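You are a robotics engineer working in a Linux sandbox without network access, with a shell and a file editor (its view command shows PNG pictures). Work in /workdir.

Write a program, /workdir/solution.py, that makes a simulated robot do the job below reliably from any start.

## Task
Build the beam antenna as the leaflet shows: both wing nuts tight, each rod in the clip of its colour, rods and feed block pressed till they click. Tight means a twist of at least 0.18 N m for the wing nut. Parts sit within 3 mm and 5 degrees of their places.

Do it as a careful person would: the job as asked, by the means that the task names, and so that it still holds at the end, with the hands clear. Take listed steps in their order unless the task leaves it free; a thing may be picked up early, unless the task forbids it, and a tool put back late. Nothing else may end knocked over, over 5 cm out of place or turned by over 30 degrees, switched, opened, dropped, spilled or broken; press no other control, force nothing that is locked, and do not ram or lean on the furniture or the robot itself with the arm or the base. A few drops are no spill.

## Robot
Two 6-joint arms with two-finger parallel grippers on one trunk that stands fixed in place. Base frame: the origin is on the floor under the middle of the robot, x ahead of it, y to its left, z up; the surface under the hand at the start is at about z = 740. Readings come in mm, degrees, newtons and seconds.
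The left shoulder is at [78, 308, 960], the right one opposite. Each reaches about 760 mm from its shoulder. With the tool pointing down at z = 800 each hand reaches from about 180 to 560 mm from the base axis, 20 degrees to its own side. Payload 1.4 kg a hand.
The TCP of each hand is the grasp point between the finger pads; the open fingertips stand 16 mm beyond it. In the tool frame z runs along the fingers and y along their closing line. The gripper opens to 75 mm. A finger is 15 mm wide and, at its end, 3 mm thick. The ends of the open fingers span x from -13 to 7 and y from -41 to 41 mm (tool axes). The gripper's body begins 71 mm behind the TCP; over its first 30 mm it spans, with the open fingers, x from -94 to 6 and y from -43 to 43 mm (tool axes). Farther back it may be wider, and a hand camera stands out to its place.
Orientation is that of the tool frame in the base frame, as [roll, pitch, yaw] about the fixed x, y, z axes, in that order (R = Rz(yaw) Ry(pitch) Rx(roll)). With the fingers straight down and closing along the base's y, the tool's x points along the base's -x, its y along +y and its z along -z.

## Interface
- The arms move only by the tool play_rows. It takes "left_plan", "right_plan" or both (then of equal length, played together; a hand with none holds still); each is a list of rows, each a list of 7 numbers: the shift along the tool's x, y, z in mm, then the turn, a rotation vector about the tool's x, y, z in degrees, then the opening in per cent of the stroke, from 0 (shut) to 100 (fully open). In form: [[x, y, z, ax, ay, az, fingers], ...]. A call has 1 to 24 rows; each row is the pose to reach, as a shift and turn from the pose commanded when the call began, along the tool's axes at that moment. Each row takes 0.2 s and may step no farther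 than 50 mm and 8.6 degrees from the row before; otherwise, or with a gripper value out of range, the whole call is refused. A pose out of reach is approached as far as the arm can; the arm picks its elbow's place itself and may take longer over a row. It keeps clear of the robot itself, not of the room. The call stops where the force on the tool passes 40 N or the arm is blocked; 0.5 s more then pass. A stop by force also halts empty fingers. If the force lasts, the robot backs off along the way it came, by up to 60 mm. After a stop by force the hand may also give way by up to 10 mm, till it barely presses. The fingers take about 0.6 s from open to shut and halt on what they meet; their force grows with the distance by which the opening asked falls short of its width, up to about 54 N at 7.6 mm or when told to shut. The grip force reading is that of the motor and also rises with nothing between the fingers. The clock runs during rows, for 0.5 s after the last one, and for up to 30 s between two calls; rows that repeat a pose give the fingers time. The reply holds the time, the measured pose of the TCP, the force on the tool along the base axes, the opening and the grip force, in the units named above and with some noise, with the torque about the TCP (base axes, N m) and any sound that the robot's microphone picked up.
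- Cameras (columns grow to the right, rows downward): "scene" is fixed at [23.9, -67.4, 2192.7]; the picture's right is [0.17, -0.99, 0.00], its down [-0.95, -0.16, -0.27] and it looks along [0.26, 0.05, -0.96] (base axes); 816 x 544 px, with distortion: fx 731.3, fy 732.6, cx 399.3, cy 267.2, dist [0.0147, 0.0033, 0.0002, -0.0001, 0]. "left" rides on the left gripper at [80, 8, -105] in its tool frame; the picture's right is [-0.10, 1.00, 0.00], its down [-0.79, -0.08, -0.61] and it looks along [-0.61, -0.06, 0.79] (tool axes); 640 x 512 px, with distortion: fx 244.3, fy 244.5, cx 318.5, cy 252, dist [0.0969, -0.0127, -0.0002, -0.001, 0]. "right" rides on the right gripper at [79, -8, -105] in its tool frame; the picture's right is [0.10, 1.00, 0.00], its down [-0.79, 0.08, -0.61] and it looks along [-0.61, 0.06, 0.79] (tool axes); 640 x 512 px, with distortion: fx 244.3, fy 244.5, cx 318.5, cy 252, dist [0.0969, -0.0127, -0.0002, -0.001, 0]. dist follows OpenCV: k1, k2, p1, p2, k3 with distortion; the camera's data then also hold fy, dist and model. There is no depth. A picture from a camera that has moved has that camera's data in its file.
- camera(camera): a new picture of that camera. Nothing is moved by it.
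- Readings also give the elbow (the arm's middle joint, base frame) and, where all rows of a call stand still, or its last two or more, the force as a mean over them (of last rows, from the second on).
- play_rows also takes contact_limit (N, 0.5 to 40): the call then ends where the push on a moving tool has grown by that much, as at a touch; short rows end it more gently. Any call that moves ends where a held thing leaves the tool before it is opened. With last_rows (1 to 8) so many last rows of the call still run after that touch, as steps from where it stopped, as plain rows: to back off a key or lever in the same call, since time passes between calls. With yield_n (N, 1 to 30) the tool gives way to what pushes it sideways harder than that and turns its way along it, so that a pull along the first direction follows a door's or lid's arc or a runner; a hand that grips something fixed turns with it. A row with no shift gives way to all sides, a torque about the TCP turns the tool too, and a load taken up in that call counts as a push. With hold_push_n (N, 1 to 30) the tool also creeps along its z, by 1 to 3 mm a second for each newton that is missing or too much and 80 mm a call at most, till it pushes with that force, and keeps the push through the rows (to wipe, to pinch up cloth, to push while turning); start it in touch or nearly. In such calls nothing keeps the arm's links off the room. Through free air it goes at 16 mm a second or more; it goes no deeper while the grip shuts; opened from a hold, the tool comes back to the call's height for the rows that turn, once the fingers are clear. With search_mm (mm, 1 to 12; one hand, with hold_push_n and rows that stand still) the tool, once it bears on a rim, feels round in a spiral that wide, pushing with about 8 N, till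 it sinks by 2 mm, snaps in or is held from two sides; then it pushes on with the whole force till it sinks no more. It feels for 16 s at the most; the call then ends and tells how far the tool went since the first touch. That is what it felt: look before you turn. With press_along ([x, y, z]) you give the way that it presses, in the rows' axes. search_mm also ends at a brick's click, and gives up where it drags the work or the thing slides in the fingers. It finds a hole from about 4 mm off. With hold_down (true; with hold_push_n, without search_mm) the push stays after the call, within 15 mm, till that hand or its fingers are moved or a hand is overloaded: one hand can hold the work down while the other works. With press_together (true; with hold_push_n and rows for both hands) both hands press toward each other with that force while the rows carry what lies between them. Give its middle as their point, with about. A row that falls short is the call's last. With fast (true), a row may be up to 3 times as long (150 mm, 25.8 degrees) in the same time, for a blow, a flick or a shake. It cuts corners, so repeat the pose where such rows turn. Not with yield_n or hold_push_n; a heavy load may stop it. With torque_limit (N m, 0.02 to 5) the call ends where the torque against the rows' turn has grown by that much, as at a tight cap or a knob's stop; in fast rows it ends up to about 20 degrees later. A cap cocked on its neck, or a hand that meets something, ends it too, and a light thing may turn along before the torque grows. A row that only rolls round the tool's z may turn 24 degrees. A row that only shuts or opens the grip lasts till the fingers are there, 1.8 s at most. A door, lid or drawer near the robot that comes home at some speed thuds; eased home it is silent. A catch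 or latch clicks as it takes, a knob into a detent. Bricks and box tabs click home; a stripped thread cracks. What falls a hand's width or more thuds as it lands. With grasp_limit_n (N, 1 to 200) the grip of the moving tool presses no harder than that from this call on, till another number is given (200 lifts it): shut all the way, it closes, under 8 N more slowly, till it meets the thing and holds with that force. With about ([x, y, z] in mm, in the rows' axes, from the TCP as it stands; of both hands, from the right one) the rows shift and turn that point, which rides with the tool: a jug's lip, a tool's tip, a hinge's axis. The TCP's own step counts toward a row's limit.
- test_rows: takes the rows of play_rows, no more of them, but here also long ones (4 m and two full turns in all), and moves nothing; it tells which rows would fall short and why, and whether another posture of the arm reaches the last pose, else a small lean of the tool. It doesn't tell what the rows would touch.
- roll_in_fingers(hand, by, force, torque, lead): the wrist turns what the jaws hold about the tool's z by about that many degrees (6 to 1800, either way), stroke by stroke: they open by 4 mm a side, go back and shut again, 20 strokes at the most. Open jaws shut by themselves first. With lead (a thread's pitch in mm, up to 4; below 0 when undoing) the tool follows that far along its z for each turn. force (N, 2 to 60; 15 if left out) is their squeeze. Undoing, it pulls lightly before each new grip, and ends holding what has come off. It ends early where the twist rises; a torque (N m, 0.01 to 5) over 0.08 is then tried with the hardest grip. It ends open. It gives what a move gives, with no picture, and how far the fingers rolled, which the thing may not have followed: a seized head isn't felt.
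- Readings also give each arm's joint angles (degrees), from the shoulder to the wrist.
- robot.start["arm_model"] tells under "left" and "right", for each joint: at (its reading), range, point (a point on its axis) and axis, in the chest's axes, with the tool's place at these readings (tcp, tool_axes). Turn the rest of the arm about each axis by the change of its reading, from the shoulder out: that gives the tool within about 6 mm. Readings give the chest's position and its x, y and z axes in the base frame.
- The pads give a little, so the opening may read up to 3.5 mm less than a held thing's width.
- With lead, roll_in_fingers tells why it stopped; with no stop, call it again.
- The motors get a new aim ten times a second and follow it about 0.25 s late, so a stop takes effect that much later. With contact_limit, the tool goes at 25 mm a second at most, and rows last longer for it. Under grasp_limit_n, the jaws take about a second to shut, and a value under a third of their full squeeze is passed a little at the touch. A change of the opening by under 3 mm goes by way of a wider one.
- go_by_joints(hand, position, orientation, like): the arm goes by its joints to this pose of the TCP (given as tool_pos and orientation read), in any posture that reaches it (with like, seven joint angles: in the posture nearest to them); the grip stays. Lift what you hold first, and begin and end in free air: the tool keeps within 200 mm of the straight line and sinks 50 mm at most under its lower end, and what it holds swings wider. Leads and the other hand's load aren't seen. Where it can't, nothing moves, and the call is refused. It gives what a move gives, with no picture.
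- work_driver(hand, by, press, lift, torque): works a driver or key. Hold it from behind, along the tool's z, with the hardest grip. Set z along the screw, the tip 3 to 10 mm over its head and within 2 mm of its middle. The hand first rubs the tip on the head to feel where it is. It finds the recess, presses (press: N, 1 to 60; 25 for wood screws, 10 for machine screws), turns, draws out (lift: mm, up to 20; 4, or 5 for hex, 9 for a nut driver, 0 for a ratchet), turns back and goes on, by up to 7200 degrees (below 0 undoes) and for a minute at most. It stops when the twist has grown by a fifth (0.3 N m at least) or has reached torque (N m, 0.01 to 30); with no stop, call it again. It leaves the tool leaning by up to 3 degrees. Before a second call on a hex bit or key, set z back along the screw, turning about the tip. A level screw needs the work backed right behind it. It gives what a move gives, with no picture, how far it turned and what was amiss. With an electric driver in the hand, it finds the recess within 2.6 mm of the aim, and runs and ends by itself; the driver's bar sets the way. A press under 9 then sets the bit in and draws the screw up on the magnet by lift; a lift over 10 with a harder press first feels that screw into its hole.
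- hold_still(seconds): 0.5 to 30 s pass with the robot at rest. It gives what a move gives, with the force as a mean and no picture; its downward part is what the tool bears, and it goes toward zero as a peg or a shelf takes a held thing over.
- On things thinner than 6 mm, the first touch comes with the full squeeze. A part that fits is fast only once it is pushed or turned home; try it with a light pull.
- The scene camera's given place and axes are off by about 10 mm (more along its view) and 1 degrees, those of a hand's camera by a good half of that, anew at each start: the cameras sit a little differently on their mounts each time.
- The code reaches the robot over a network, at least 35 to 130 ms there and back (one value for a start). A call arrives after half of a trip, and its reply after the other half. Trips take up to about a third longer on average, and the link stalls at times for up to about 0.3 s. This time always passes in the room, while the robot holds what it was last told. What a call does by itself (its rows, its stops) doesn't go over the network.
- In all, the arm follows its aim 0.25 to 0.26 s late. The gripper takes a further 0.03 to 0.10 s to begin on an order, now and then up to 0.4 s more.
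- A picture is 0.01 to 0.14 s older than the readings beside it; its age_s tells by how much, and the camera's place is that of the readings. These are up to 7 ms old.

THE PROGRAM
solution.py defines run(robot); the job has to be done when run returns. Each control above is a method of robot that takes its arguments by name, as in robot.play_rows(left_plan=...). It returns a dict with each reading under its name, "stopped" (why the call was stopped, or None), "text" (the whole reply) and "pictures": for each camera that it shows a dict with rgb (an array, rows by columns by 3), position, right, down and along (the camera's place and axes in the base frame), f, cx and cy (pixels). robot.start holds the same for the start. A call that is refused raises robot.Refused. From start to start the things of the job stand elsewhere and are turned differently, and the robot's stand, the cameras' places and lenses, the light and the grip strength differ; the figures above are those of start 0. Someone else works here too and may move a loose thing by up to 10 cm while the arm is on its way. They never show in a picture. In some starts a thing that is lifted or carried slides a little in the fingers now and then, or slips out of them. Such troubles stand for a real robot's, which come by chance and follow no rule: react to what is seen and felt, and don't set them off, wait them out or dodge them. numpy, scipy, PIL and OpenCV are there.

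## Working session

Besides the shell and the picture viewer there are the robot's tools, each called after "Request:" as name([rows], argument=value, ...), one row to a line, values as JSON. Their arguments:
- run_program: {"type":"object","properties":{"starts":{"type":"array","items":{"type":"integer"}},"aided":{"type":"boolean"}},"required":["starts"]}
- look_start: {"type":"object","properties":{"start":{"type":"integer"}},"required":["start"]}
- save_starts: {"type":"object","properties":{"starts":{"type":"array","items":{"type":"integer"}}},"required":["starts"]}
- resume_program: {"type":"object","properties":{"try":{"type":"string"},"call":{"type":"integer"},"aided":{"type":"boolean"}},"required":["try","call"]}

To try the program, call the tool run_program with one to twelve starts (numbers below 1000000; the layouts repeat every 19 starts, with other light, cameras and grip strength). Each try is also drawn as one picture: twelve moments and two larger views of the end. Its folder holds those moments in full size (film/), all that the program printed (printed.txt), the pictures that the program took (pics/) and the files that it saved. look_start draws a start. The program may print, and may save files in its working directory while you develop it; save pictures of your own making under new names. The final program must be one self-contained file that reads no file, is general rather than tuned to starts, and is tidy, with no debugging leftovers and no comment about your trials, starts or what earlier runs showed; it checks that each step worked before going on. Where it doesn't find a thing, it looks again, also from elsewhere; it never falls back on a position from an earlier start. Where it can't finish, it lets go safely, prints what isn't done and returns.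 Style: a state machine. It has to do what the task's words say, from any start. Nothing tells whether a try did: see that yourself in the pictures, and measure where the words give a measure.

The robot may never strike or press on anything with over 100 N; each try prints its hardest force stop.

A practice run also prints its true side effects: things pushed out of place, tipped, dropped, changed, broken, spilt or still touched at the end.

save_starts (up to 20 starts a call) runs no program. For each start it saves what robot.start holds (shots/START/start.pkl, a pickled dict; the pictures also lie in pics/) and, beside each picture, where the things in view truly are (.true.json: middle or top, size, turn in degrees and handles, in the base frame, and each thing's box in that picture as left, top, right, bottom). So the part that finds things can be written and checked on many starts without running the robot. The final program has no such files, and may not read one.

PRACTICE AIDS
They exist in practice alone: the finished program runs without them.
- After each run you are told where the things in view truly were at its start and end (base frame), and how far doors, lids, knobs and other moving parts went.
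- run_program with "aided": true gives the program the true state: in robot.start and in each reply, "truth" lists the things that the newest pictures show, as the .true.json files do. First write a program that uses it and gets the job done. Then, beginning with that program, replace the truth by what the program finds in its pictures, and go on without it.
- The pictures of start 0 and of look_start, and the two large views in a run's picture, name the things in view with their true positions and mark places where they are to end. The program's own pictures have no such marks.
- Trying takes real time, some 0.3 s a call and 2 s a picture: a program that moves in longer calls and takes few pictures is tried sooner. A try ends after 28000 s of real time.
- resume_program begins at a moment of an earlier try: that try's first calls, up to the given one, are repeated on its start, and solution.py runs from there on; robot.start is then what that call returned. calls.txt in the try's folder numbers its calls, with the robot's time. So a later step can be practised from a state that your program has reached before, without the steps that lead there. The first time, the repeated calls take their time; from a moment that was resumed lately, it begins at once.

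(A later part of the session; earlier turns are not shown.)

```bash
cd /workdir; cat dev/lg dev/drive.py; ls runs/031_start40; for s in 38 39 40 41 42 43; do echo == $s; grep -hE "DROP|MISSED|HELP|TROUBLE|LOST" runs/031_start$s/log.txt | cut -c1-200; done
```

```text
#!/bin/bash
# lg RUN from to [keep looks]
awk -v a=$2 -v b=$3 '{n=substr($1,2)+0} n>=a&&n<=b' /workdir/runs/$1/log.txt | grep -v "${4:- look }" | sed -e 's/^\[\([0-9]*\) [0-9.]*\] */\1 /' -e 's/  */ /g' -e 's/\[ /[/g' -e 's/ cpu.*//' -e 's/\([0-9]\.[0-9]\)[0-9]\([] ]\)/\1\2/2g' | cut -c1-${W:-150}
"""runs the real state machine with logs and checkpoints"""
from exp import *
import resource
def install(R,stop=None):
    def log(*a):
        if a[0]=='STATE':
            st,b=a[1:]; R.log('==',st.name,b.name if st.name not in('CHOOSE','SEEK') else '',f'cpu {time.process_time():.0f}')
            if st.name in('CHOOSE','TIGHTEN','INSERT','START_NUT','SEEK','CARRY'): save(R,b,st)
            if R.truth and st.name in('CHOOSE','TIGHTEN','INSERT','SEEK') and b.name: R.log('   truth',*truth_of(R,b.name))
            if stop and stop(b,st): raise StopIteration
            return
        if a[0]=='look':
            v=a[-1]; a=a[:-1]; b=R.builder; keep(v,dict(n=R.n,name=b.name,load=b.arm.load,loose=dict(b.bench.loose),boom=b.bench.boom,mounted=dict(b.bench.mounted),opening=b.arm.opening))
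        if a[0] in('TROUBLE','LOST'): R.events.append(f"{R.n}:{a[0][0]} {str(a[1])[:50]}")
        R.log('  ',*a)
    LOG[0]=log; R.events=[]
def truth_of(R,name):
    k={'bracket':'bracket','feed':'feed'}.get(name,name.split()[0]); b=R.origin
    return [((np.array(t['centre'])-b).tolist(),t['yaw'],t['tilt']) for t in R.truth if k in t['name']]
def save(R,b,st):
    tabs={k:(g.places,g.table) for k,g in b.grasps.items()}; r=b.route; views=b.views; d=None
    for g in b.grasps.values(): g.places=g.table=None
    for a in b.arms: a.robot=None; a.reply={k:v for k,v in a.reply.items() if k not in('pictures','truth')}
    b.robot=None; b.views=[]; b.route=r and (r.name,r.early,r.away_from)
    os.makedirs('cp',exist_ok=True); pickle.dump((b,st),open(f'cp/{R.n}.pkl','wb'))
    for k,g in b.grasps.items(): g.places,g.table=tabs[k]
    for a in b.arms: a.robot=R
    b.robot=R; b.route=r; b.views=views
def load_cp(path,R=None):
    b,st=pickle.load(open(path,'rb')); b.robot=R
    for a in b.arms: a.robot=R
    if b.route and b.route[0] in b.todo:
        n,early,away=b.route; b.route=Route(b.grasps[kind_of(n)],b.bench,n,b.todo[:b.todo.index(n)] if early else (),away)
    else: b.route=None
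    return b,st
def driver(resume=None,stop=None):
    def run(robot):
        R=Rec(robot); install(R,stop); s=int(os.getcwd().split('start')[-1]); st=State.LOCATE
        from truth import layout
        R.origin=layout(s)[1]; R.events=[]
        try:
            if resume: b,st=load_cp(f'/workdir/runs/{resume[0]}/cp/{resume[1]}.pkl',R); R.n=resume[1]
            else: b=Builder(R)
            R.builder=b; b.run(st)
        except StopIteration: print('stopped')
        except Exception: R.log(traceback.format_exc()); print(traceback.format_exc()[-400:])
        R.save(); print('cpu',round(time.process_time()),'MB',resource.getrusage(0).ru_maxrss//1024,*R.events[:6],sep=' ')
    return run
calls.pkl
calls.txt
cp
film
film.png
log.txt
pics
printed.txt
solution.py
views.pkl
== 38
[42 99.0]    DROP bracket row 3
[42 99.0]    TROUBLE the left arm stopped: test drop
[42 99.0]    LOST bracket [-17.71  99.58 855.34]
[111 201.1]    DROP nut 2 row 12
[111 201.1]    TROUBLE the left arm stopped: test drop
[113 204.6]    LOST nut 2 [ -5.17 165.63 849.77]
[134 252.9]    MISSED nut 2 [([-1.0, 219.0, 806.0], -34.0, 0), ([-5.0, 138.0, 793.0], -17.0, 113)]
[183 383.9]    MISSED nut 2 [([-1.0, 219.0, 806.0], -34.0, 0), ([-5.0, 138.0, 793.0], -17.0, 113)]
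[183 383.9]    HELP nut 2 [ -5. 138. 793.] -17.0 113 [777.0, 810.0]
[189 412.9]    HELPED 0.6962405687087257 [-0.783, 0.621, -0.015, -4.389, 0.259, 0.305, -0.917, 147.116, -0.565, -0.722, -0.4, 797.092, 0.0, 0.0, 0.0, 1.0]
[304 614.4]    DROP white row 13
[304 614.4]    TROUBLE the right arm stopped: test drop
[306 617.9]    LOST white [ -5.4   62.93 838.65]
[329 676.9]    MISSED white [([-2.0, 88.0, 803.0], 127.0, 47)]
[378 782.5]    MISSED white [([-2.0, 88.0, 803.0], 127.0, 47)]
[378 782.5]    HELP white [ -2.  88. 803.] 127.0 47 [757.0, 850.0]
[384 798.6]    HELPED 0.5077818509464079 [-0.545, -0.829, 0.124, -4.113, 0.59, -0.274, 0.76, 75.581, -0.596, 0.487, 0.638, 793.062, 0.0, 0.0, 0.0, 1.0]
[437 887.0]    LOST feed [ -90.91 -184.79  752.  ]
[478 955.9]    DROP brown row 16
[478 955.9]    TROUBLE the left arm stopped: test drop
[480 959.4]    LOST brown [ -2.47  22.68 840.62]
[503 1017.0]    MISSED brown [([0.0, 22.0, 800.0], 90.0, 0)]
[550 1119.0]    MISSED brown [([0.0, 22.0, 800.0], 90.0, 0)]
[550 1119.0]    HELP brown [  0.  22. 800.] 90.0 0 [788.0, 812.0]
[556 1134.3]    HELPED 0.711677337376892 [0.001, -1.0, -0.003, 0.271, 1.0, 0.001, 0.007, 22.197, -0.007, -0.003, 1.0, 787.731, 0.0, 0.0, 0.0, 1.0]
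[587 1187.7]    DROP red row 2
[587 1187.7]    TROUBLE the right arm stopped: test drop
[589 1191.1]    LOST red [  31.95 -254.22  832.1 ]
[681 1363.5]    DROP orange row 9
[681 1363.5]    TROUBLE the left arm stopped: test drop
[681 1363.5]    LOST orange [ -9.5  -67.13 853.7 ]
[714 1436.1]    LOST orange [  83.91 -228.86  762.24]
== 39
[42 112.1]    DROP brown row 10
[42 112.1]    TROUBLE the left arm stopped: test drop
[44 115.6]    LOST brown [-109.67  -10.65  832.05]
[85 215.3]    DROP bracket row 7
[85 215.3]    TROUBLE the left arm stopped: test drop
[85 215.3]    LOST bracket [-68.6  207.48 852.71]
[132 292.2]    DROP nut 1 row 18
[132 292.2]    TROUBLE the right arm stopped: test drop
[132 292.2]    LOST nut 1 [  2.54 149.2  863.96]
[152 322.9]    TROUBLE the right arm stopped: stopped in row 1 (right hand): the held thing left the tool; the commanded pose is now the measured one
[154 326.4]    LOST nut 1 [-166.19   81.59  781.58]
[178 371.1]    LOST nut 1 [-161.31   80.13  758.04]
[195 406.6]    TROUBLE the right arm stopped: stopped in row 10 (right hand): the held thing left the tool; the commanded pose is now the measured one
[197 410.1]    LOST nut 1 [-154.54  -42.15  792.6 ]
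[214 438.2]    TROUBLE the right arm stopped: stopped in row 11 (right hand): the held thing left the tool; the commanded pose is now the measured one
[216 441.4]    LOST nut 1 [-149.02  -66.52  793.81]
[276 541.9]    LOST nut 1 [-142.54  -66.91  760.76]
[472 907.8]    DROP nut 2 row 3
[472 907.8]    TROUBLE the left arm stopped: test drop
[472 907.8]    LOST nut 2 [-75.49 137.15 853.45]
[573 1063.1]    LOST white [-134.33 -441.93  742.24]
[590 1095.2]    DROP white row 16
[590 1095.2]    TROUBLE the right arm stopped: test drop
[592 1098.6]    LOST white [-205.98  189.81  803.54]
[640 1184.7]    DROP feed row 5
[640 1184.7]    TROUBLE the right arm stopped: test drop
[642 1188.2]    LOST feed [  75.14 -115.05  816.4 ]
[734 1335.7]    DROP red row 6
[734 1335.7]    TROUBLE the right arm stopped: test drop
[734 1335.7]    LOST red [ -32.4  -251.4   853.15]
[768 1429.4]    DROP yellow row 4
[768 1429.4]    TROUBLE the right arm stopped: test drop
[770 1432.9]    LOST yellow [-154.16 -243.9   806.63]
[991 1789.0]    DROP blue row 16
[991 1789.0]    TROUBLE the right arm stopped: test drop
[993 1792.4]    LOST blue [  -1.15 -219.1   845.8 ]
== 40
[65 156.6]    DROP bracket row 7
[65 156.6]    TROUBLE the left arm stopped: test drop
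[67 160.0]    LOST bracket [ -6.55 191.69 835.73]
[88 217.0]    MISSED bracket [([1.0, 190.0, 792.0], -90.0, 0)]
[138 330.9]    MISSED bracket [([1.0, 190.0, 792.0], -90.0, 0)]
[138 330.9]    HELP bracket [  1. 190. 792.] -90.0 0 [786.0, 798.0]
[144 343.7]    HELPED 0.6993136607696555 [-0.002, -1.0, -0.024, 0.927, 1.0, -0.002, -0.002, 190.004, 0.002, -0.024, 1.0, 785.911, 0.0, 0.0, 0.0, 1.0]
[213 455.4]    DROP nut 2 row 6
[213 455.4]    TROUBLE the right arm stopped: test drop
[213 455.4]    LOST nut 2 [ -2.9  158.08 852.32]
[234 501.9]    MISSED nut 2 [([5.0, 149.0, 801.0], -32.0, 0), ([-1.0, 218.0, 806.0], 65.0, 0)]
[280 611.4]    MISSED nut 2 [([5.0, 149.0, 801.0], -32.0, 0), ([-1.0, 218.0, 806.0], 65.0, 0)]
[280 611.4]    HELP nut 2 [  5. 149. 801.] -32.0 0 [791.0, 811.0]
[286 630.7]    HELPED 0.6242034619693367 [-0.847, -0.531, -0.006, 5.019, 0.531, -0.847, 0.006, 148.916, -0.009, 0.002, 1.0, 790.587, 0.0, 0.0, 0.0, 1.0]
[334 711.1]    DROP black row 5
[334 711.1]    TROUBLE the right arm stopped: test drop
[334 711.1]    LOST black [-15.95 235.69 856.25]
[377 770.5]    DROP white row 12
[377 770.5]    TROUBLE the right arm stopped: test drop
[379 773.8]    LOST white [ -4.31  65.68 839.81]
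[447 874.2]    DROP feed row 5
[447 874.2]    TROUBLE the right arm stopped: test drop
[449 877.5]    LOST feed [  57.79 -119.43  823.07]
[512 973.1]    DROP brown row 5
[512 973.1]    TROUBLE the left arm stopped: test drop
[512 973.1]    LOST brown [-99.65 135.73 876.03]
[556 1046.5]    DROP red row 6
[556 1046.5]    TROUBLE the right arm stopped: test drop
[556 1046.5]    LOST red [  13.26 -213.56  852.05]
[578 1083.0]    TROUBLE the right arm stopped: stopped in row 1 (right hand): the held thing left the tool; the commanded pose is now the measured one
[580 1086.3]    LOST red [-132.94  -12.81  805.78]
[735 1321.7]    DROP green row 13
[735 1321.7]    TROUBLE the right arm stopped: test drop
[735 1321.7]    LOST green [  -5.53 -163.76  852.67]
[754 1365.1]    MISSED green [([4.0, -45.0, 798.0], 92.0, 0)]
[801 1475.7]    MISSED green [([4.0, -45.0, 798.0], 92.0, 0)]
[801 1475.7]    HELP green [  4. -45. 798.] 92.0 0 [786.0, 810.0]
[807 1493.6]    HELPED 0.5805755677767387 [0.022, 0.999, 0.032, 3.195, -0.994, 0.018, 0.108, -45.022, 0.107, -0.034, 0.994, 786.377, 0.0, 0.0, 0.0, 1.0]
[1046 1779.7]    LOST green [ -94.87 -121.34  806.65]
[1064 1825.9]    MISSED green [([-91.0, -121.0, 820.0], -101.0, 3)]
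[1110 1947.1]    MISSED green [([-90.0, -121.0, 820.0], -101.0, 3)]
[1110 1947.1]    HELP green [ -90. -121.  820.] -101.0 3 [807.0, 833.0]
[1116 1971.2]    HELPED 0.672869447904821 [-0.198, 0.98, -0.003, -90.481, -0.977, -0.197, 0.076, -122.091, 0.074, 0.018, 0.997, 807.895, 0.0, 0.0, 0.0, 1.0]
[1143 2009.1]    LOST green [   0.  -166.   785.7]
[1161 2054.6]    MISSED green [([-22.0, -157.0, 816.0], -96.0, 9)]
[1207 2174.6]    MISSED green [([-22.0, -154.0, 815.0], -96.0, 4)]
[1207 2174.6]    HELP green [ -22. -154.  815.] -96.0 4 [802.0, 828.0]
[1213 2200.2]    HELPED 0.6492049622855484 [0.099, -0.995, 0.003, -21.58, 0.993, 0.099, 0.061, -154.95, -0.061, -0.004, 0.998, 802.868, 0.0, 0.0, 0.0, 1.0]
[1227 2223.1]    TROUBLE the green slipped out of the fingers
[1227 2223.1]    LOST green [ -23.54 -154.38  854.72]
[1245 2269.9]    MISSED green [([-24.0, -156.0, 815.0], -96.0, 4)]
[1291 2389.5]    MISSED green [([-23.0, -157.0, 815.0], -96.0, 4)]
[1291 2389.5]    HELP green [ -23. -157.  815.] -96.0 4 [801.0, 829.0]
[1297 2412.3]    HELPED 0.6117838612259904 [-0.114, 0.993, -0.015, -22.631, -0.986, -0.111, 0.127, -158.092, 0.125, 0.029, 0.992, 802.478, 0.0, 0.0, 0.0, 1.0]
[1361 2500.8]    TROUBLE the right arm stopped: stopped in row 15 (right hand): the arm was blocked; the commanded pose is now the measured one
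[1361 2500.8]    LOST green [-102.3    35.3   856.13]
[1382 2556.5]    MISSED green [([-88.0, 9.0, 814.0], -92.0, 4)]
[1431 2676.8]    MISSED green [([-81.0, 10.0, 815.0], -91.0, 4)]
[1431 2676.8]    HELP green [-81.  10. 815.] -91.0 4 [802.0, 827.0]
[1437 2696.4]    HELPED 0.6457686847085503 [-0.015, 1.0, -0.01, -81.242, -1.0, -0.015, 0.024, 10.058, 0.024, 0.01, 1.0, 802.502, 0.0, 0.0, 0.0, 1.0]
[1468 2739.1]    LOST green [   0.  -166.   785.7]
[1486 2782.9]    MISSED green [([-9.0, -175.0, 764.0], -90.0, 0)]
[1537 2897.0]    MISSED green [([-9.0, -175.0, 764.0], -90.0, 0)]
[1537 2897.0]    HELP green [  -9. -175.  764.] -90.0 0 [752.0, 776.0]
[1543 2918.5]    HELPED 0.545492447339562 [0.018, 0.998, 0.056, -9.691, -0.998, 0.022, -0.06, -174.401, -0.061, -0.055, 0.997, 752.296, 0.0, 0.0, 0.0, 1.0]
[1546 2929.3]    LOST green [  -9.69 -174.4   752.3 ]
[1564 2972.0]    MISSED green [([-9.0, -175.0, 764.0], -90.0, 0)]
[1615 3087.5]    MISSED green [([-9.0, -175.0, 764.0], -90.0, 0)]
[1615 3087.5]    HELP green [  -9. -175.  764.] -90.0 0 [752.0, 776.0]
[1621 3110.2]    HELPED 0.5401496975623548 [-0.027, -0.999, 0.035, -9.574, 1.0, -0.026, 0.012, -175.516, -0.011, 0.035, 0.999, 752.399, 0.0, 0.0, 0.0, 1.0]
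[1687 3203.3]    LOST green [   0.  -166.   785.7]
[1705 3243.6]    MISSED green [([-6.0, -172.0, 764.0], -89.0, 0)]
[1756 3363.5]    MISSED green [([-6.0, -172.0, 764.0], -89.0, 0)]
[1756 3363.5]    HELP green [  -6. -172.  764.] -89.0 0 [752.0, 776.0]
[1762 3385.3]    HELPED 0.49602145221857047 [0.018, 1.0, 0.011, -6.103, -0.999, 0.018, 0.028, -172.85, 0.028, -0.011, 1.0, 752.421, 0.0, 0.0, 0.0, 1.0]
[1802 3451.8]    LOST green [-175.92  186.83  752.1 ]
[1840 3506.2]    LOST green [   0.  -166.   785.7]
[1858 3550.3]    MISSED green [([-6.0, -171.0, 764.0], -90.0, 0)]
[1909 3668.5]    MISSED green [([-6.0, -171.0, 764.0], -90.0, 0)]
[1909 3668.5]    HELP green [  -6. -171.  764.] -90.0 0 [752.0, 776.0]
[1915 3689.7]    HELPED 0.5402795617916097 [0.006, 1.0, -0.007, -5.571, -1.0, 0.006, -0.004, -171.187, -0.004, 0.007, 1.0, 752.061, 0.0, 0.0, 0.0, 1.0]
== 41
[127 216.9]    DROP nut 2 row 11
[127 216.9]    TROUBLE the left arm stopped: test drop
[127 216.9]    LOST nut 2 [  0.27 162.63 854.03]
[132 224.2]    LOST nut 2 [ 29.48 133.03 761.32]
[136 234.6]    LOST nut 2 [ 29.41 131.87 760.59]
== 42
[59 121.6]    DROP bracket row 10
[59 121.6]    TROUBLE the left arm stopped: test drop
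[61 125.0]    LOST bracket [ -5.53 189.27 837.29]
[80 161.9]    MISSED bracket [([-11.0, 188.0, 796.0], -90.0, 51)]
[124 269.6]    MISSED bracket [([-11.0, 188.0, 796.0], -90.0, 51)]
[124 269.6]    HELP bracket [-11. 188. 796.] -90.0 51 [778.0, 813.0]
[132 296.2]    HELPED 0.585871938418483 [0.002, -0.576, -0.817, -6.539, 1.0, 0.007, -0.003, 188.277, 0.007, -0.817, 0.576, 791.71, 0.0, 0.0, 0.0, 1.0]
[319 589.7]    DROP white row 10
[319 589.7]    TROUBLE the right arm stopped: test drop
[321 593.1]    LOST white [ -8.97  64.27 841.38]
[344 652.7]    MISSED white [([38.0, -11.0, 786.0], 103.0, 23)]
[386 754.3]    MISSED white [([38.0, -11.0, 786.0], 103.0, 23)]
[386 754.3]    HELP white [ 38. -11. 786.] 103.0 23 [739.0, 833.0]
[392 777.4]    HELPED 0.7167261422212304 [-0.222, -0.905, 0.363, 33.11, 0.973, -0.178, 0.15, -12.567, -0.071, 0.386, 0.92, 772.146, 0.0, 0.0, 0.0, 1.0]
[454 880.0]    DROP feed row 5
[454 880.0]    TROUBLE the right arm stopped: test drop
[454 880.0]    LOST feed [  -1.85 -204.62  858.17]
[537 1020.4]    DROP brown row 13
[537 1020.4]    TROUBLE the left arm stopped: test drop
[539 1023.8]    LOST brown [-13.63  20.4  840.92]
[645 1198.0]    DROP red row 13
[645 1198.0]    TROUBLE the right arm stopped: test drop
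[647 1201.3]    LOST red [ -7.26 -19.86 842.26]
[690 1268.6]    DROP orange row 11
[690 1268.6]    TROUBLE the left arm stopped: test drop
[692 1272.0]    LOST orange [-167.32  186.75  806.42]
[731 1331.5]    DROP yellow row 8
[731 1331.5]    TROUBLE the right arm stopped: test drop
[733 1334.8]    LOST yellow [-153.5  -264.85  816.87]
== 43
[42 100.4]    DROP bracket row 1
[42 100.4]    TROUBLE the left arm stopped: test drop
[44 103.8]    LOST bracket [-99.76 104.53 829.19]
[105 242.7]    DROP nut 1 row 10
[105 242.7]    TROUBLE the right arm stopped: test drop
[107 246.2]    LOST nut 1 [-176.75  -83.97  805.06]
[154 326.2]    DROP nut 2 row 6
[154 326.2]    TROUBLE the left arm stopped: test drop
[156 329.5]    LOST nut 2 [-68.33 117.03 821.21]
[228 448.6]    DROP white row 7
[228 448.6]    TROUBLE the right arm stopped: test drop
[230 452.0]    LOST white [ 24.93 -88.31 839.06]
[326 620.4]    DROP feed row 16
[326 620.4]    TROUBLE the right arm stopped: test drop
[328 623.7]    LOST feed [-178.94  -11.46  806.75]
[423 787.8]    DROP red row 6
[423 787.8]    TROUBLE the right arm stopped: test drop
[425 791.0]    LOST red [  34.6  -204.93  836.59]
[469 857.7]    DROP orange row 1
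[469 857.7]    TROUBLE the left arm stopped: test drop
[469 857.7]    LOST orange [-58.13 198.6  864.02]
[506 910.6]    LOST yellow [ 148.82 -275.56  750.82]
[525 941.6]    DROP yellow row 14
[525 941.6]    TROUBLE the right arm stopped: test drop
[527 945.0]    LOST yellow [  72.1  -161.43  799.56]
[629 1101.8]    DROP blue row 8
[629 1101.8]    TROUBLE the right arm stopped: test drop
[629 1101.8]    LOST blue [ -31.64 -215.01  864.  ]
```

View /workdir/runs/031_start40/film.png

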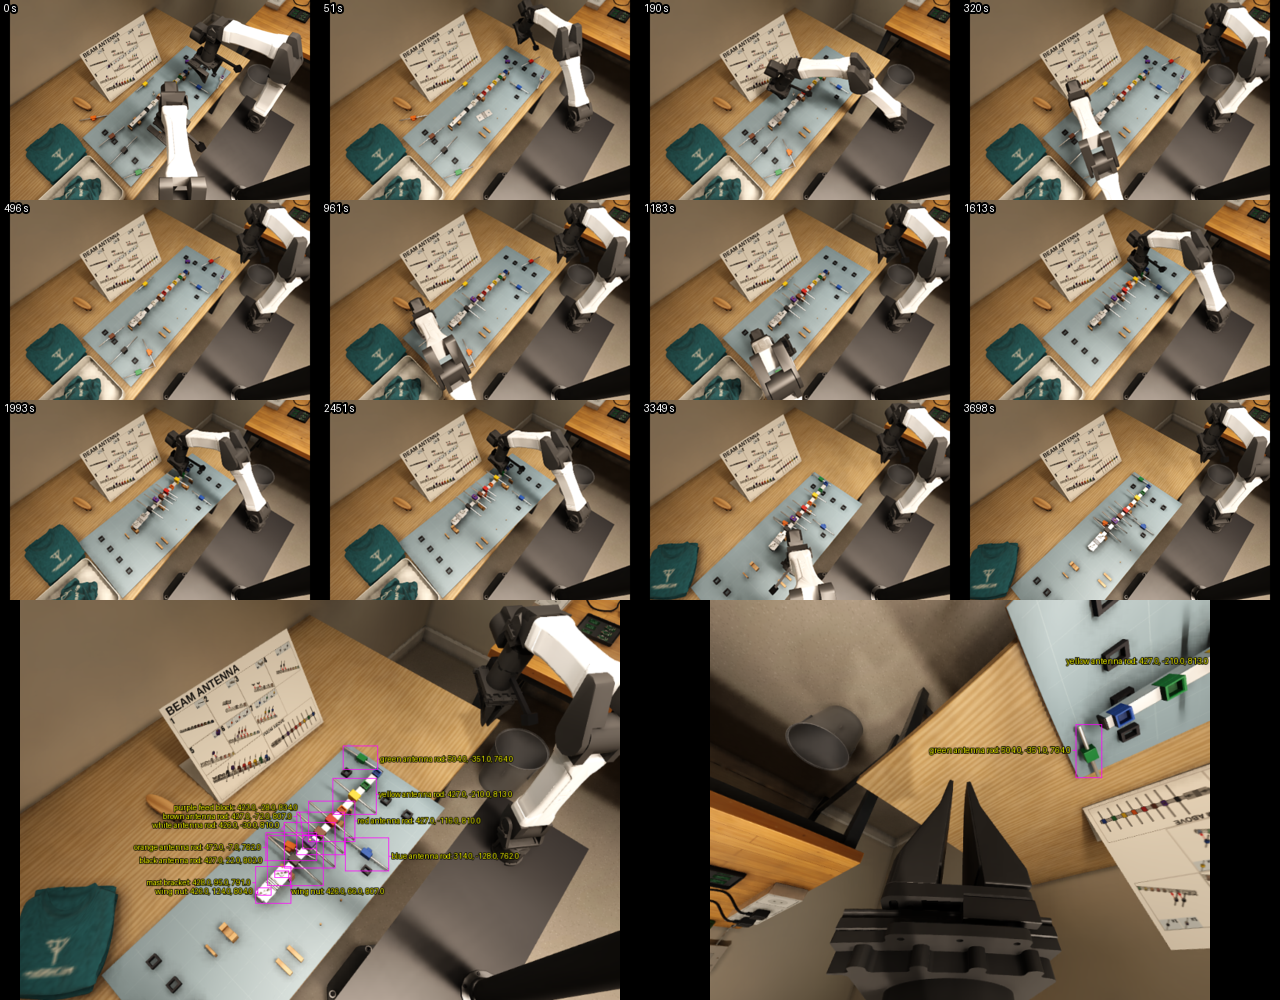

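```bash
cd /workdir; dev/lg 031_start40 730 1046 | grep -v "^[0-9]* follow\|seen" | head -150
```

```text
731 grip 19.0 0.72 0.7 [0.3 0. 0.1 -0.3 -0. 0.0] [0.5 1.2 -0.5 0.3 -0.2 -0.0]
731 lift out 1 [0. 0. 26.]
732 == CARRY green
733 load 0.65 0.6 19.0 [-0.0 0.1 0.1 -0.2 0.0 0.0] [-1.3 0.3 1.9 -0.2 -0.6 0.1]
733 destination -0.21 True [0.2 -166.5 785.8]
735 DROP green row 13
735 TROUBLE the right arm stopped: test drop
735 == RECOVER green
735 LOST green [-5.53 -163.7 852.6]
735 == SEEK
735 truth ([4.0, -45.0, 798.0], 92.0, 0)
754 == SEEK
754 truth ([4.0, -45.0, 798.0], 92.0, 0)
754 == SURVEY green
754 MISSED green [([4.0, -45.0, 798.0], 92.0, 0)]
754 lift out 1 [0. 0. 26.]
783 == SEEK
783 truth ([4.0, -45.0, 798.0], 92.0, 0)
801 == SEEK
801 truth ([4.0, -45.0, 798.0], 92.0, 0)
801 == SURVEY green
801 MISSED green [([4.0, -45.0, 798.0], 92.0, 0)]
801 HELP green [4. -45. 798.] 92.0 0 [786.0, 810.0]
807 HELPED 0.5805755677767387 [0.022, 0.999, 0.032, 3.195, -0.994, 0.018, 0.108, -45.022, 0.107, -0.034, 0.994, 786.377, 0.0, 0.0, 0.0, 1.0]
807 == CHOOSE
807 truth ([4.0, -45.0, 798.0], 92.0, 0)
807 plan green 1.85 right 28 40.0 False 6.45
807 == PICK green
812 at grasp [0.75 0.2 1.0 0.0 -0.2 0.2] [0.3 0.4 0.6]
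814 grip 27.2 0.67 0.6 [-2.9 -0.0 -0.3 -0.0 -0.3 -1.8 ] [0.0 0.5 -0.5 3.1 0.2 -0.4 ]
814 lift out 1 [0. 0. 26.]
815 == CARRY green
816 load 0.51 0.5 27.2 [-0.0 0.0 0.1 0.1 0.0 0.1] [1.6 0.1 0.2 -0.0 6.8 0.1]
816 destination 0.8 True [0.36 -166.5 785.7]
816 lift out 1 [0. 0. 26.]
819 == INSERT green
819 truth ([-1.0, -163.0, 824.0], -91.0, 31)
820 load 0.3 0.75 26.7 [0.2 0.1 0.1 0.2 0.6 0.0] [-8.0 0.3 2.1 -0.1 -27.5 0.8]
820 == CARRY green
821 load 0.75 0.7 26.7 [-0.1 0.0 -0.0 0.0 -0.4 0.0] [-0.5 -0.0 -0.2 0.2 -1.7 0.1]
821 destination 1.21 False [-155.2 -294.2 752. ]
821 lift out 1 [0. 0. 26.]
823 == PUT_DOWN green
824 load 0.74 0.7 26.7 [-0.0 -0.0 -0.2 0.0 -0.6 0.0] [-0.3 -0. -0.6 0.3 -2.0 0.1]
826 put [-2.29 0.3 -1.3 0.2 0.1 0.0] [-0.1 0.9 1.4]
829 == CHOOSE
829 truth ([-157.0, -294.0, 764.0], -100.0, 0)
829 plan green 0.04 right 20 32.0 False 10.75
829 == PICK green
837 at grasp [0.03 0.1 0.8 0.0 -0.1 -0.1] [-0.2 1. 0.9]
839 grip 19.0 0.62 0.6 [0.5 -0.7 -0.1 -0.3 0.4 0. ] [2.3 -0.4 -2.0 -0.5 0.4 0.0]
839 lift out 1 [0. 0. 26.]
840 == CARRY green
841 load 0.73 0.7 19.0 [-0.0 0.0 0.0 -0.0 0.0 -0.0] [-0.0 0.0 0.1 0. 0.2 -0.1]
841 destination -0.98 True [-0.2 -166.7 785.6]
842 == INSERT green
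842 truth ([-2.0, -168.0, 829.0], -90.0, 0)
843 load 0.74 0.7 19.0 [-0.0 -0.0 0.0 0.0 -0.0 -0.0] [-0.2 -0.0 0.3 0.1 -0.1 -0.1]
845 load 0.7 0.71 19.0 [-0.0 -0.0 0.0 0.0 0.0 -0.0] [-0.0 -0.0 0.1 0.0 -0.0 -0.0]
847 tap 1 [0.8 -0.07 0. ] [-0. 0.] [-1.0 0.1 17.6 -0.0 0.1 0.1] [-1.2 0.5 10.2] False
849 pushed [-1.19 0.4 17.7 0.0 0.1 0.1] [1.4 -0.3 8.3] False
849 == INSERT green
849 truth ([0.0, -166.0, 817.0], -90.0, 0)
851 load 0.7 0.7 19.0 [-0.02 -0.0 0.0 0.0 -0.0 -0.0] [-0.1 0. 0.2 -0. -0.0 -0.0]
853 tap 2 [1.4 -0.15 -0.0] [0. -0.] [0.3 0.0 17.3 -0.0 0.1 0.0] [-0.3 -0.2 10.3] False
855 pushed [0.08 -0.4 17.4 -0.0 0.1 -0.0] [-1.5 0.2 6.2] False
855 == INSERT green
855 truth ([1.0, -166.0, 817.0], -90.0, 0)
857 load 0.7 0.7 19.0 [-0.02 -0.0 0.0 -0.0 -0. -0.0] [-0.1 -0. 0.1 0.0 -0.0 -0.0]
859 tap 3 [1.23 -0.1 -0.0] [0. 0.] [0.6 -0.1 17.5 -0.1 0.0 -0.0] [-0.3 1. 11.2] False
861 pushed [0.19 0.8 17.4 -0.0 0.0 0.0] [-1.3 -0.4 5.6] False
861 == INSERT green
861 truth ([1.0, -166.0, 817.0], -90.0, 0)
863 load 0.69 0.7 19.0 [-0. -0.0 0.0 0.1 0.0 -0.0] [-0.0 -0.0 0.0 0.1 0.0 -0.1]
865 tap 4 [0.9 -0.08 -0.0] [-0.5 -0.1 ] [0.6 0.7 17.5 -0.1 -0.0 0.0] [-0.9 -0.1 9.5] False
867 pushed [0.28 1.0 17.7 -0.1 0. 0.1] [-1.9 -0.2 5.4] False
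867 == INSERT green
867 truth ([1.0, -166.0, 817.0], -90.0, 0)
869 load 0.7 0.7 19.0 [0.01 -0.0 -0.0 0.0 -0. -0.0] [0. -0.0 0. 0.0 -0.0 -0.0]
871 tap 5 [0.2 -0.55 -0.0] [0.6 -0.4] [1.9 -0.3 17.7 -0.0 -0.6 -0.0] [0.1 0.5 10.1] False
871 == INSERT green
871 truth ([3.0, -167.0, 817.0], -90.0, 1)
873 load 0.68 0.6 19.0 [0.0 0. 0.0 0. 0.0 -0.0] [0.0 0.0 -0.1 0.0 0.2 -0.0]
875 tap 6 [-0.48 -0.6 -0.0] [-0.2 0.9] [2.2 -0.3 17.6 -0.0 -0.7 -0.0] [-0.1 -0.2 10. ] False
875 == INSERT green
875 truth ([3.0, -167.0, 817.0], -90.0, 1)
877 load 0.7 0.7 19.0 [-0.01 0.0 0. 0.0 0.0 -0.0] [-0. 0.0 -0.0 0.0 0.0 -0.0]
879 tap 7 [-1.84 0.0 -0.0] [-0.5 -1.0] [0.2 -0.6 17.5 -0.0 -0.8 -0.1 ] [0.8 1. 10.5] False
881 pushed [0.38 -0.5 17.7 0.0 -0.9 -0.0] [-0.8 -0.8 7.8] False
881 == INSERT green
881 truth ([1.0, -167.0, 817.0], -90.0, 1)
883 load 0.68 0.6 19.0 [-0.0 0. -0. 0.0 -0.0 -0.0] [-0. 0. -0.0 0.0 -0.0 -0.0]
885 tap 8 [-2.27 -0.1 0.0] [1.3 0.4] [0.6 -0.3 17.5 -0.0 -0.7 0.0] [0.6 0.6 9.6] False
887 pushed [0.44 -0.1 17.6 -0.0 -0.6 -0.0] [0.5 0.1 6.7] False
887 == INSERT green
887 truth ([1.0, -167.0, 817.0], -90.0, 1)
889 load 0.68 0.6 19.0 [0.0 -0.0 -0.0 0.0 -0. -0.0] [0.0 -0.0 -0.0 0.0 0.0 -0.0]
891 tap 9 [-1.89 0.3 0.0] [-1.4 0.6] [-1.6 0.7 17.5 -0.1 -0.6 0.1] [0.3 -0.5 11.3] False
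891 == INSERT green
891 truth ([-1.0, -166.0, 817.0], -90.0, 1)
893 load 0.69 0.6 19.0 [0.0 -0.0 -0.0 0.0 0.0 -0.0] [0.0 -0.0 -0.0 0.0 0.0 -0.0]
895 tap 10 [-1.78 0.2 -0.0] [0.7 -1.6] [-1.8 0.1 17.6 0.2 -0.1 0.0] [-0.8 0.6 9.5] False
895 == INSERT green
895 truth ([-1.0, -166.0, 817.0], -90.0, 1)
897 load 0.68 0.6 19.0 [-0.0 -0. -0.0 0.0 0. -0.0] [0.0 -0.0 -0.0 0.0 0.0 -0.0]
899 tap 11 [-0.33 -0.7 -0.0] [0.6 1.9] [-1.7 -0.3 17.3 -0.0 0. -0.0] [-0.2 0.9 8.2] False
899 == INSERT green
899 truth ([-1.0, -166.0, 817.0], -90.0, 0)
901 load 0.69 0.7 19.0 [0.0 -0. 0.0 0.0 0.0 -0.0] [0.0 -0.0 -0.0 0.0 0.0 -0.0]
903 tap 12 [0.95 0.4 -0.0] [-1.9 -1.1] [-1.3 -0.0 17.4 0.2 -0.0 0.0] [0.1 0.6 10.9] False
905 pushed [-1.13 0.3 17.4 0.2 -0.2 0.1] [-0.8 -0.2 8.1] False
905 == INSERT green
905 truth ([0.0, -167.0, 817.0], -90.0, 1)
905 == CARRY green
906 load 0.68 0.6 19.0 [-0.0 -0.0 0.0 0.0 0.0 -0.0] [-0.1 0.0 0.1 0.0 -0.0 -0.0]
906 destination 1.06 False [-154.3 -72.3 752. ]
906 lift out 1 [0. 0. 26.]
908 == PUT_DOWN green
909 load 0.66 0.6 19.0 [-0.0 0.1 -0. 0.0 -0.0 -0.0] [-0.1 0.2 0.0 0.0 -0.2 -0.2 ]
911 put [-4.42 -1.3 -0.9 -0.2 0.8 -0.2] [-0.8 -0.4 3.2]
914 == CHOOSE
914 truth ([-160.0, -74.0, 764.0], -121.0, 0)
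914 plan green 0.38 right 20 32.0 False 29.85
914 == PICK green
919 at grasp [0.89 0.3 0.7 0.1 -0.1 -0.0] [-0.5 -0.3 0.8]
921 grip 19.0 0.69 0.6 [0.0 -0.1 -0.0 -0.4 0.3 0.0] [0.5 -0.3 -0.2 -0.4 0.0 0. ]
921 lift out 1 [0. 0. 26.]
922 == CARRY green
923 load 0.72 0.7 19.0 [-0.1 0.0 0.2 0.0 -0.0 -0.0] [-1.1 0.0 1.5 0.1 -0.6 -0.0]
923 destination -1.42 True [3.9 -171.1 785.7]
924 == INSERT green
924 truth ([0.0, -171.0, 829.0], -89.0, 1)
925 load 0.71 0.7 19.0 [-0.0 0.0 0.0 -0.1 -0.0 0.0] [-0.4 0.1 0.7 -0.0 -0.3 0.1 ]
927 load 0.66 0.6 19.0 [0.0 0. 0.1 0.0 0.0 -0.0] [-0.8 0.0 1.3 -0.0 0.3 0.0]
929 tap 1 [0.8 -0.08 0. ] [-0. 0.] [-2.5 -1.0 10.3 -0.3 0.4 -0.0] [-2.9 0.7 8.6] True
929 == PRESS green
930 press 5 [-2.79 -0.0 9.9 -0.2 0.5 -0.1] [-2.6 2.6 12.1] True
934 offset green 0.71 [0.6 -1.2 10. -0.8 -1.2 -0.4]
934 == CHOOSE
934 truth ([1.0, -173.0, 809.0], -90.0, 2)
934 plan green 0.38 right 20 32.0 False 31.11
934 == PICK green
941 at grasp [0.07 0.0 0.5 0.0 0.0 0.0] [-0.7 -0.5 0.2]
943 grip 19.0 0.64 0.6 [0.0 -0.0 0.2 -0.6 0.0 0.0] [-0.3 -0.1 0.1 -0.3 1.0 0.2 ]
943 == PRESS green
944 press 5 [0.18 0.8 9.2 -0.9 -0.0 -0.3] [-3.9 2.9 9.3] False
945 press 9 [-0.56 0.9 8.6 -0.8 0.0 -0.2] [-3.8 2.3 14.5] False
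946 press 13 [-1.15 1.2 7.9 -0.8 0.0 -0.3] [-4. 1.7 21.2] False
947 press 17 [-2.9 1.57 6.8 -0.6 0.4 -0.3] [-4.2 2. 21.3] False
948 press 22 [-7.83 2.3 0.2 -0.4 1.6 -0.3] [-3.4 1.6 24.9] False
```

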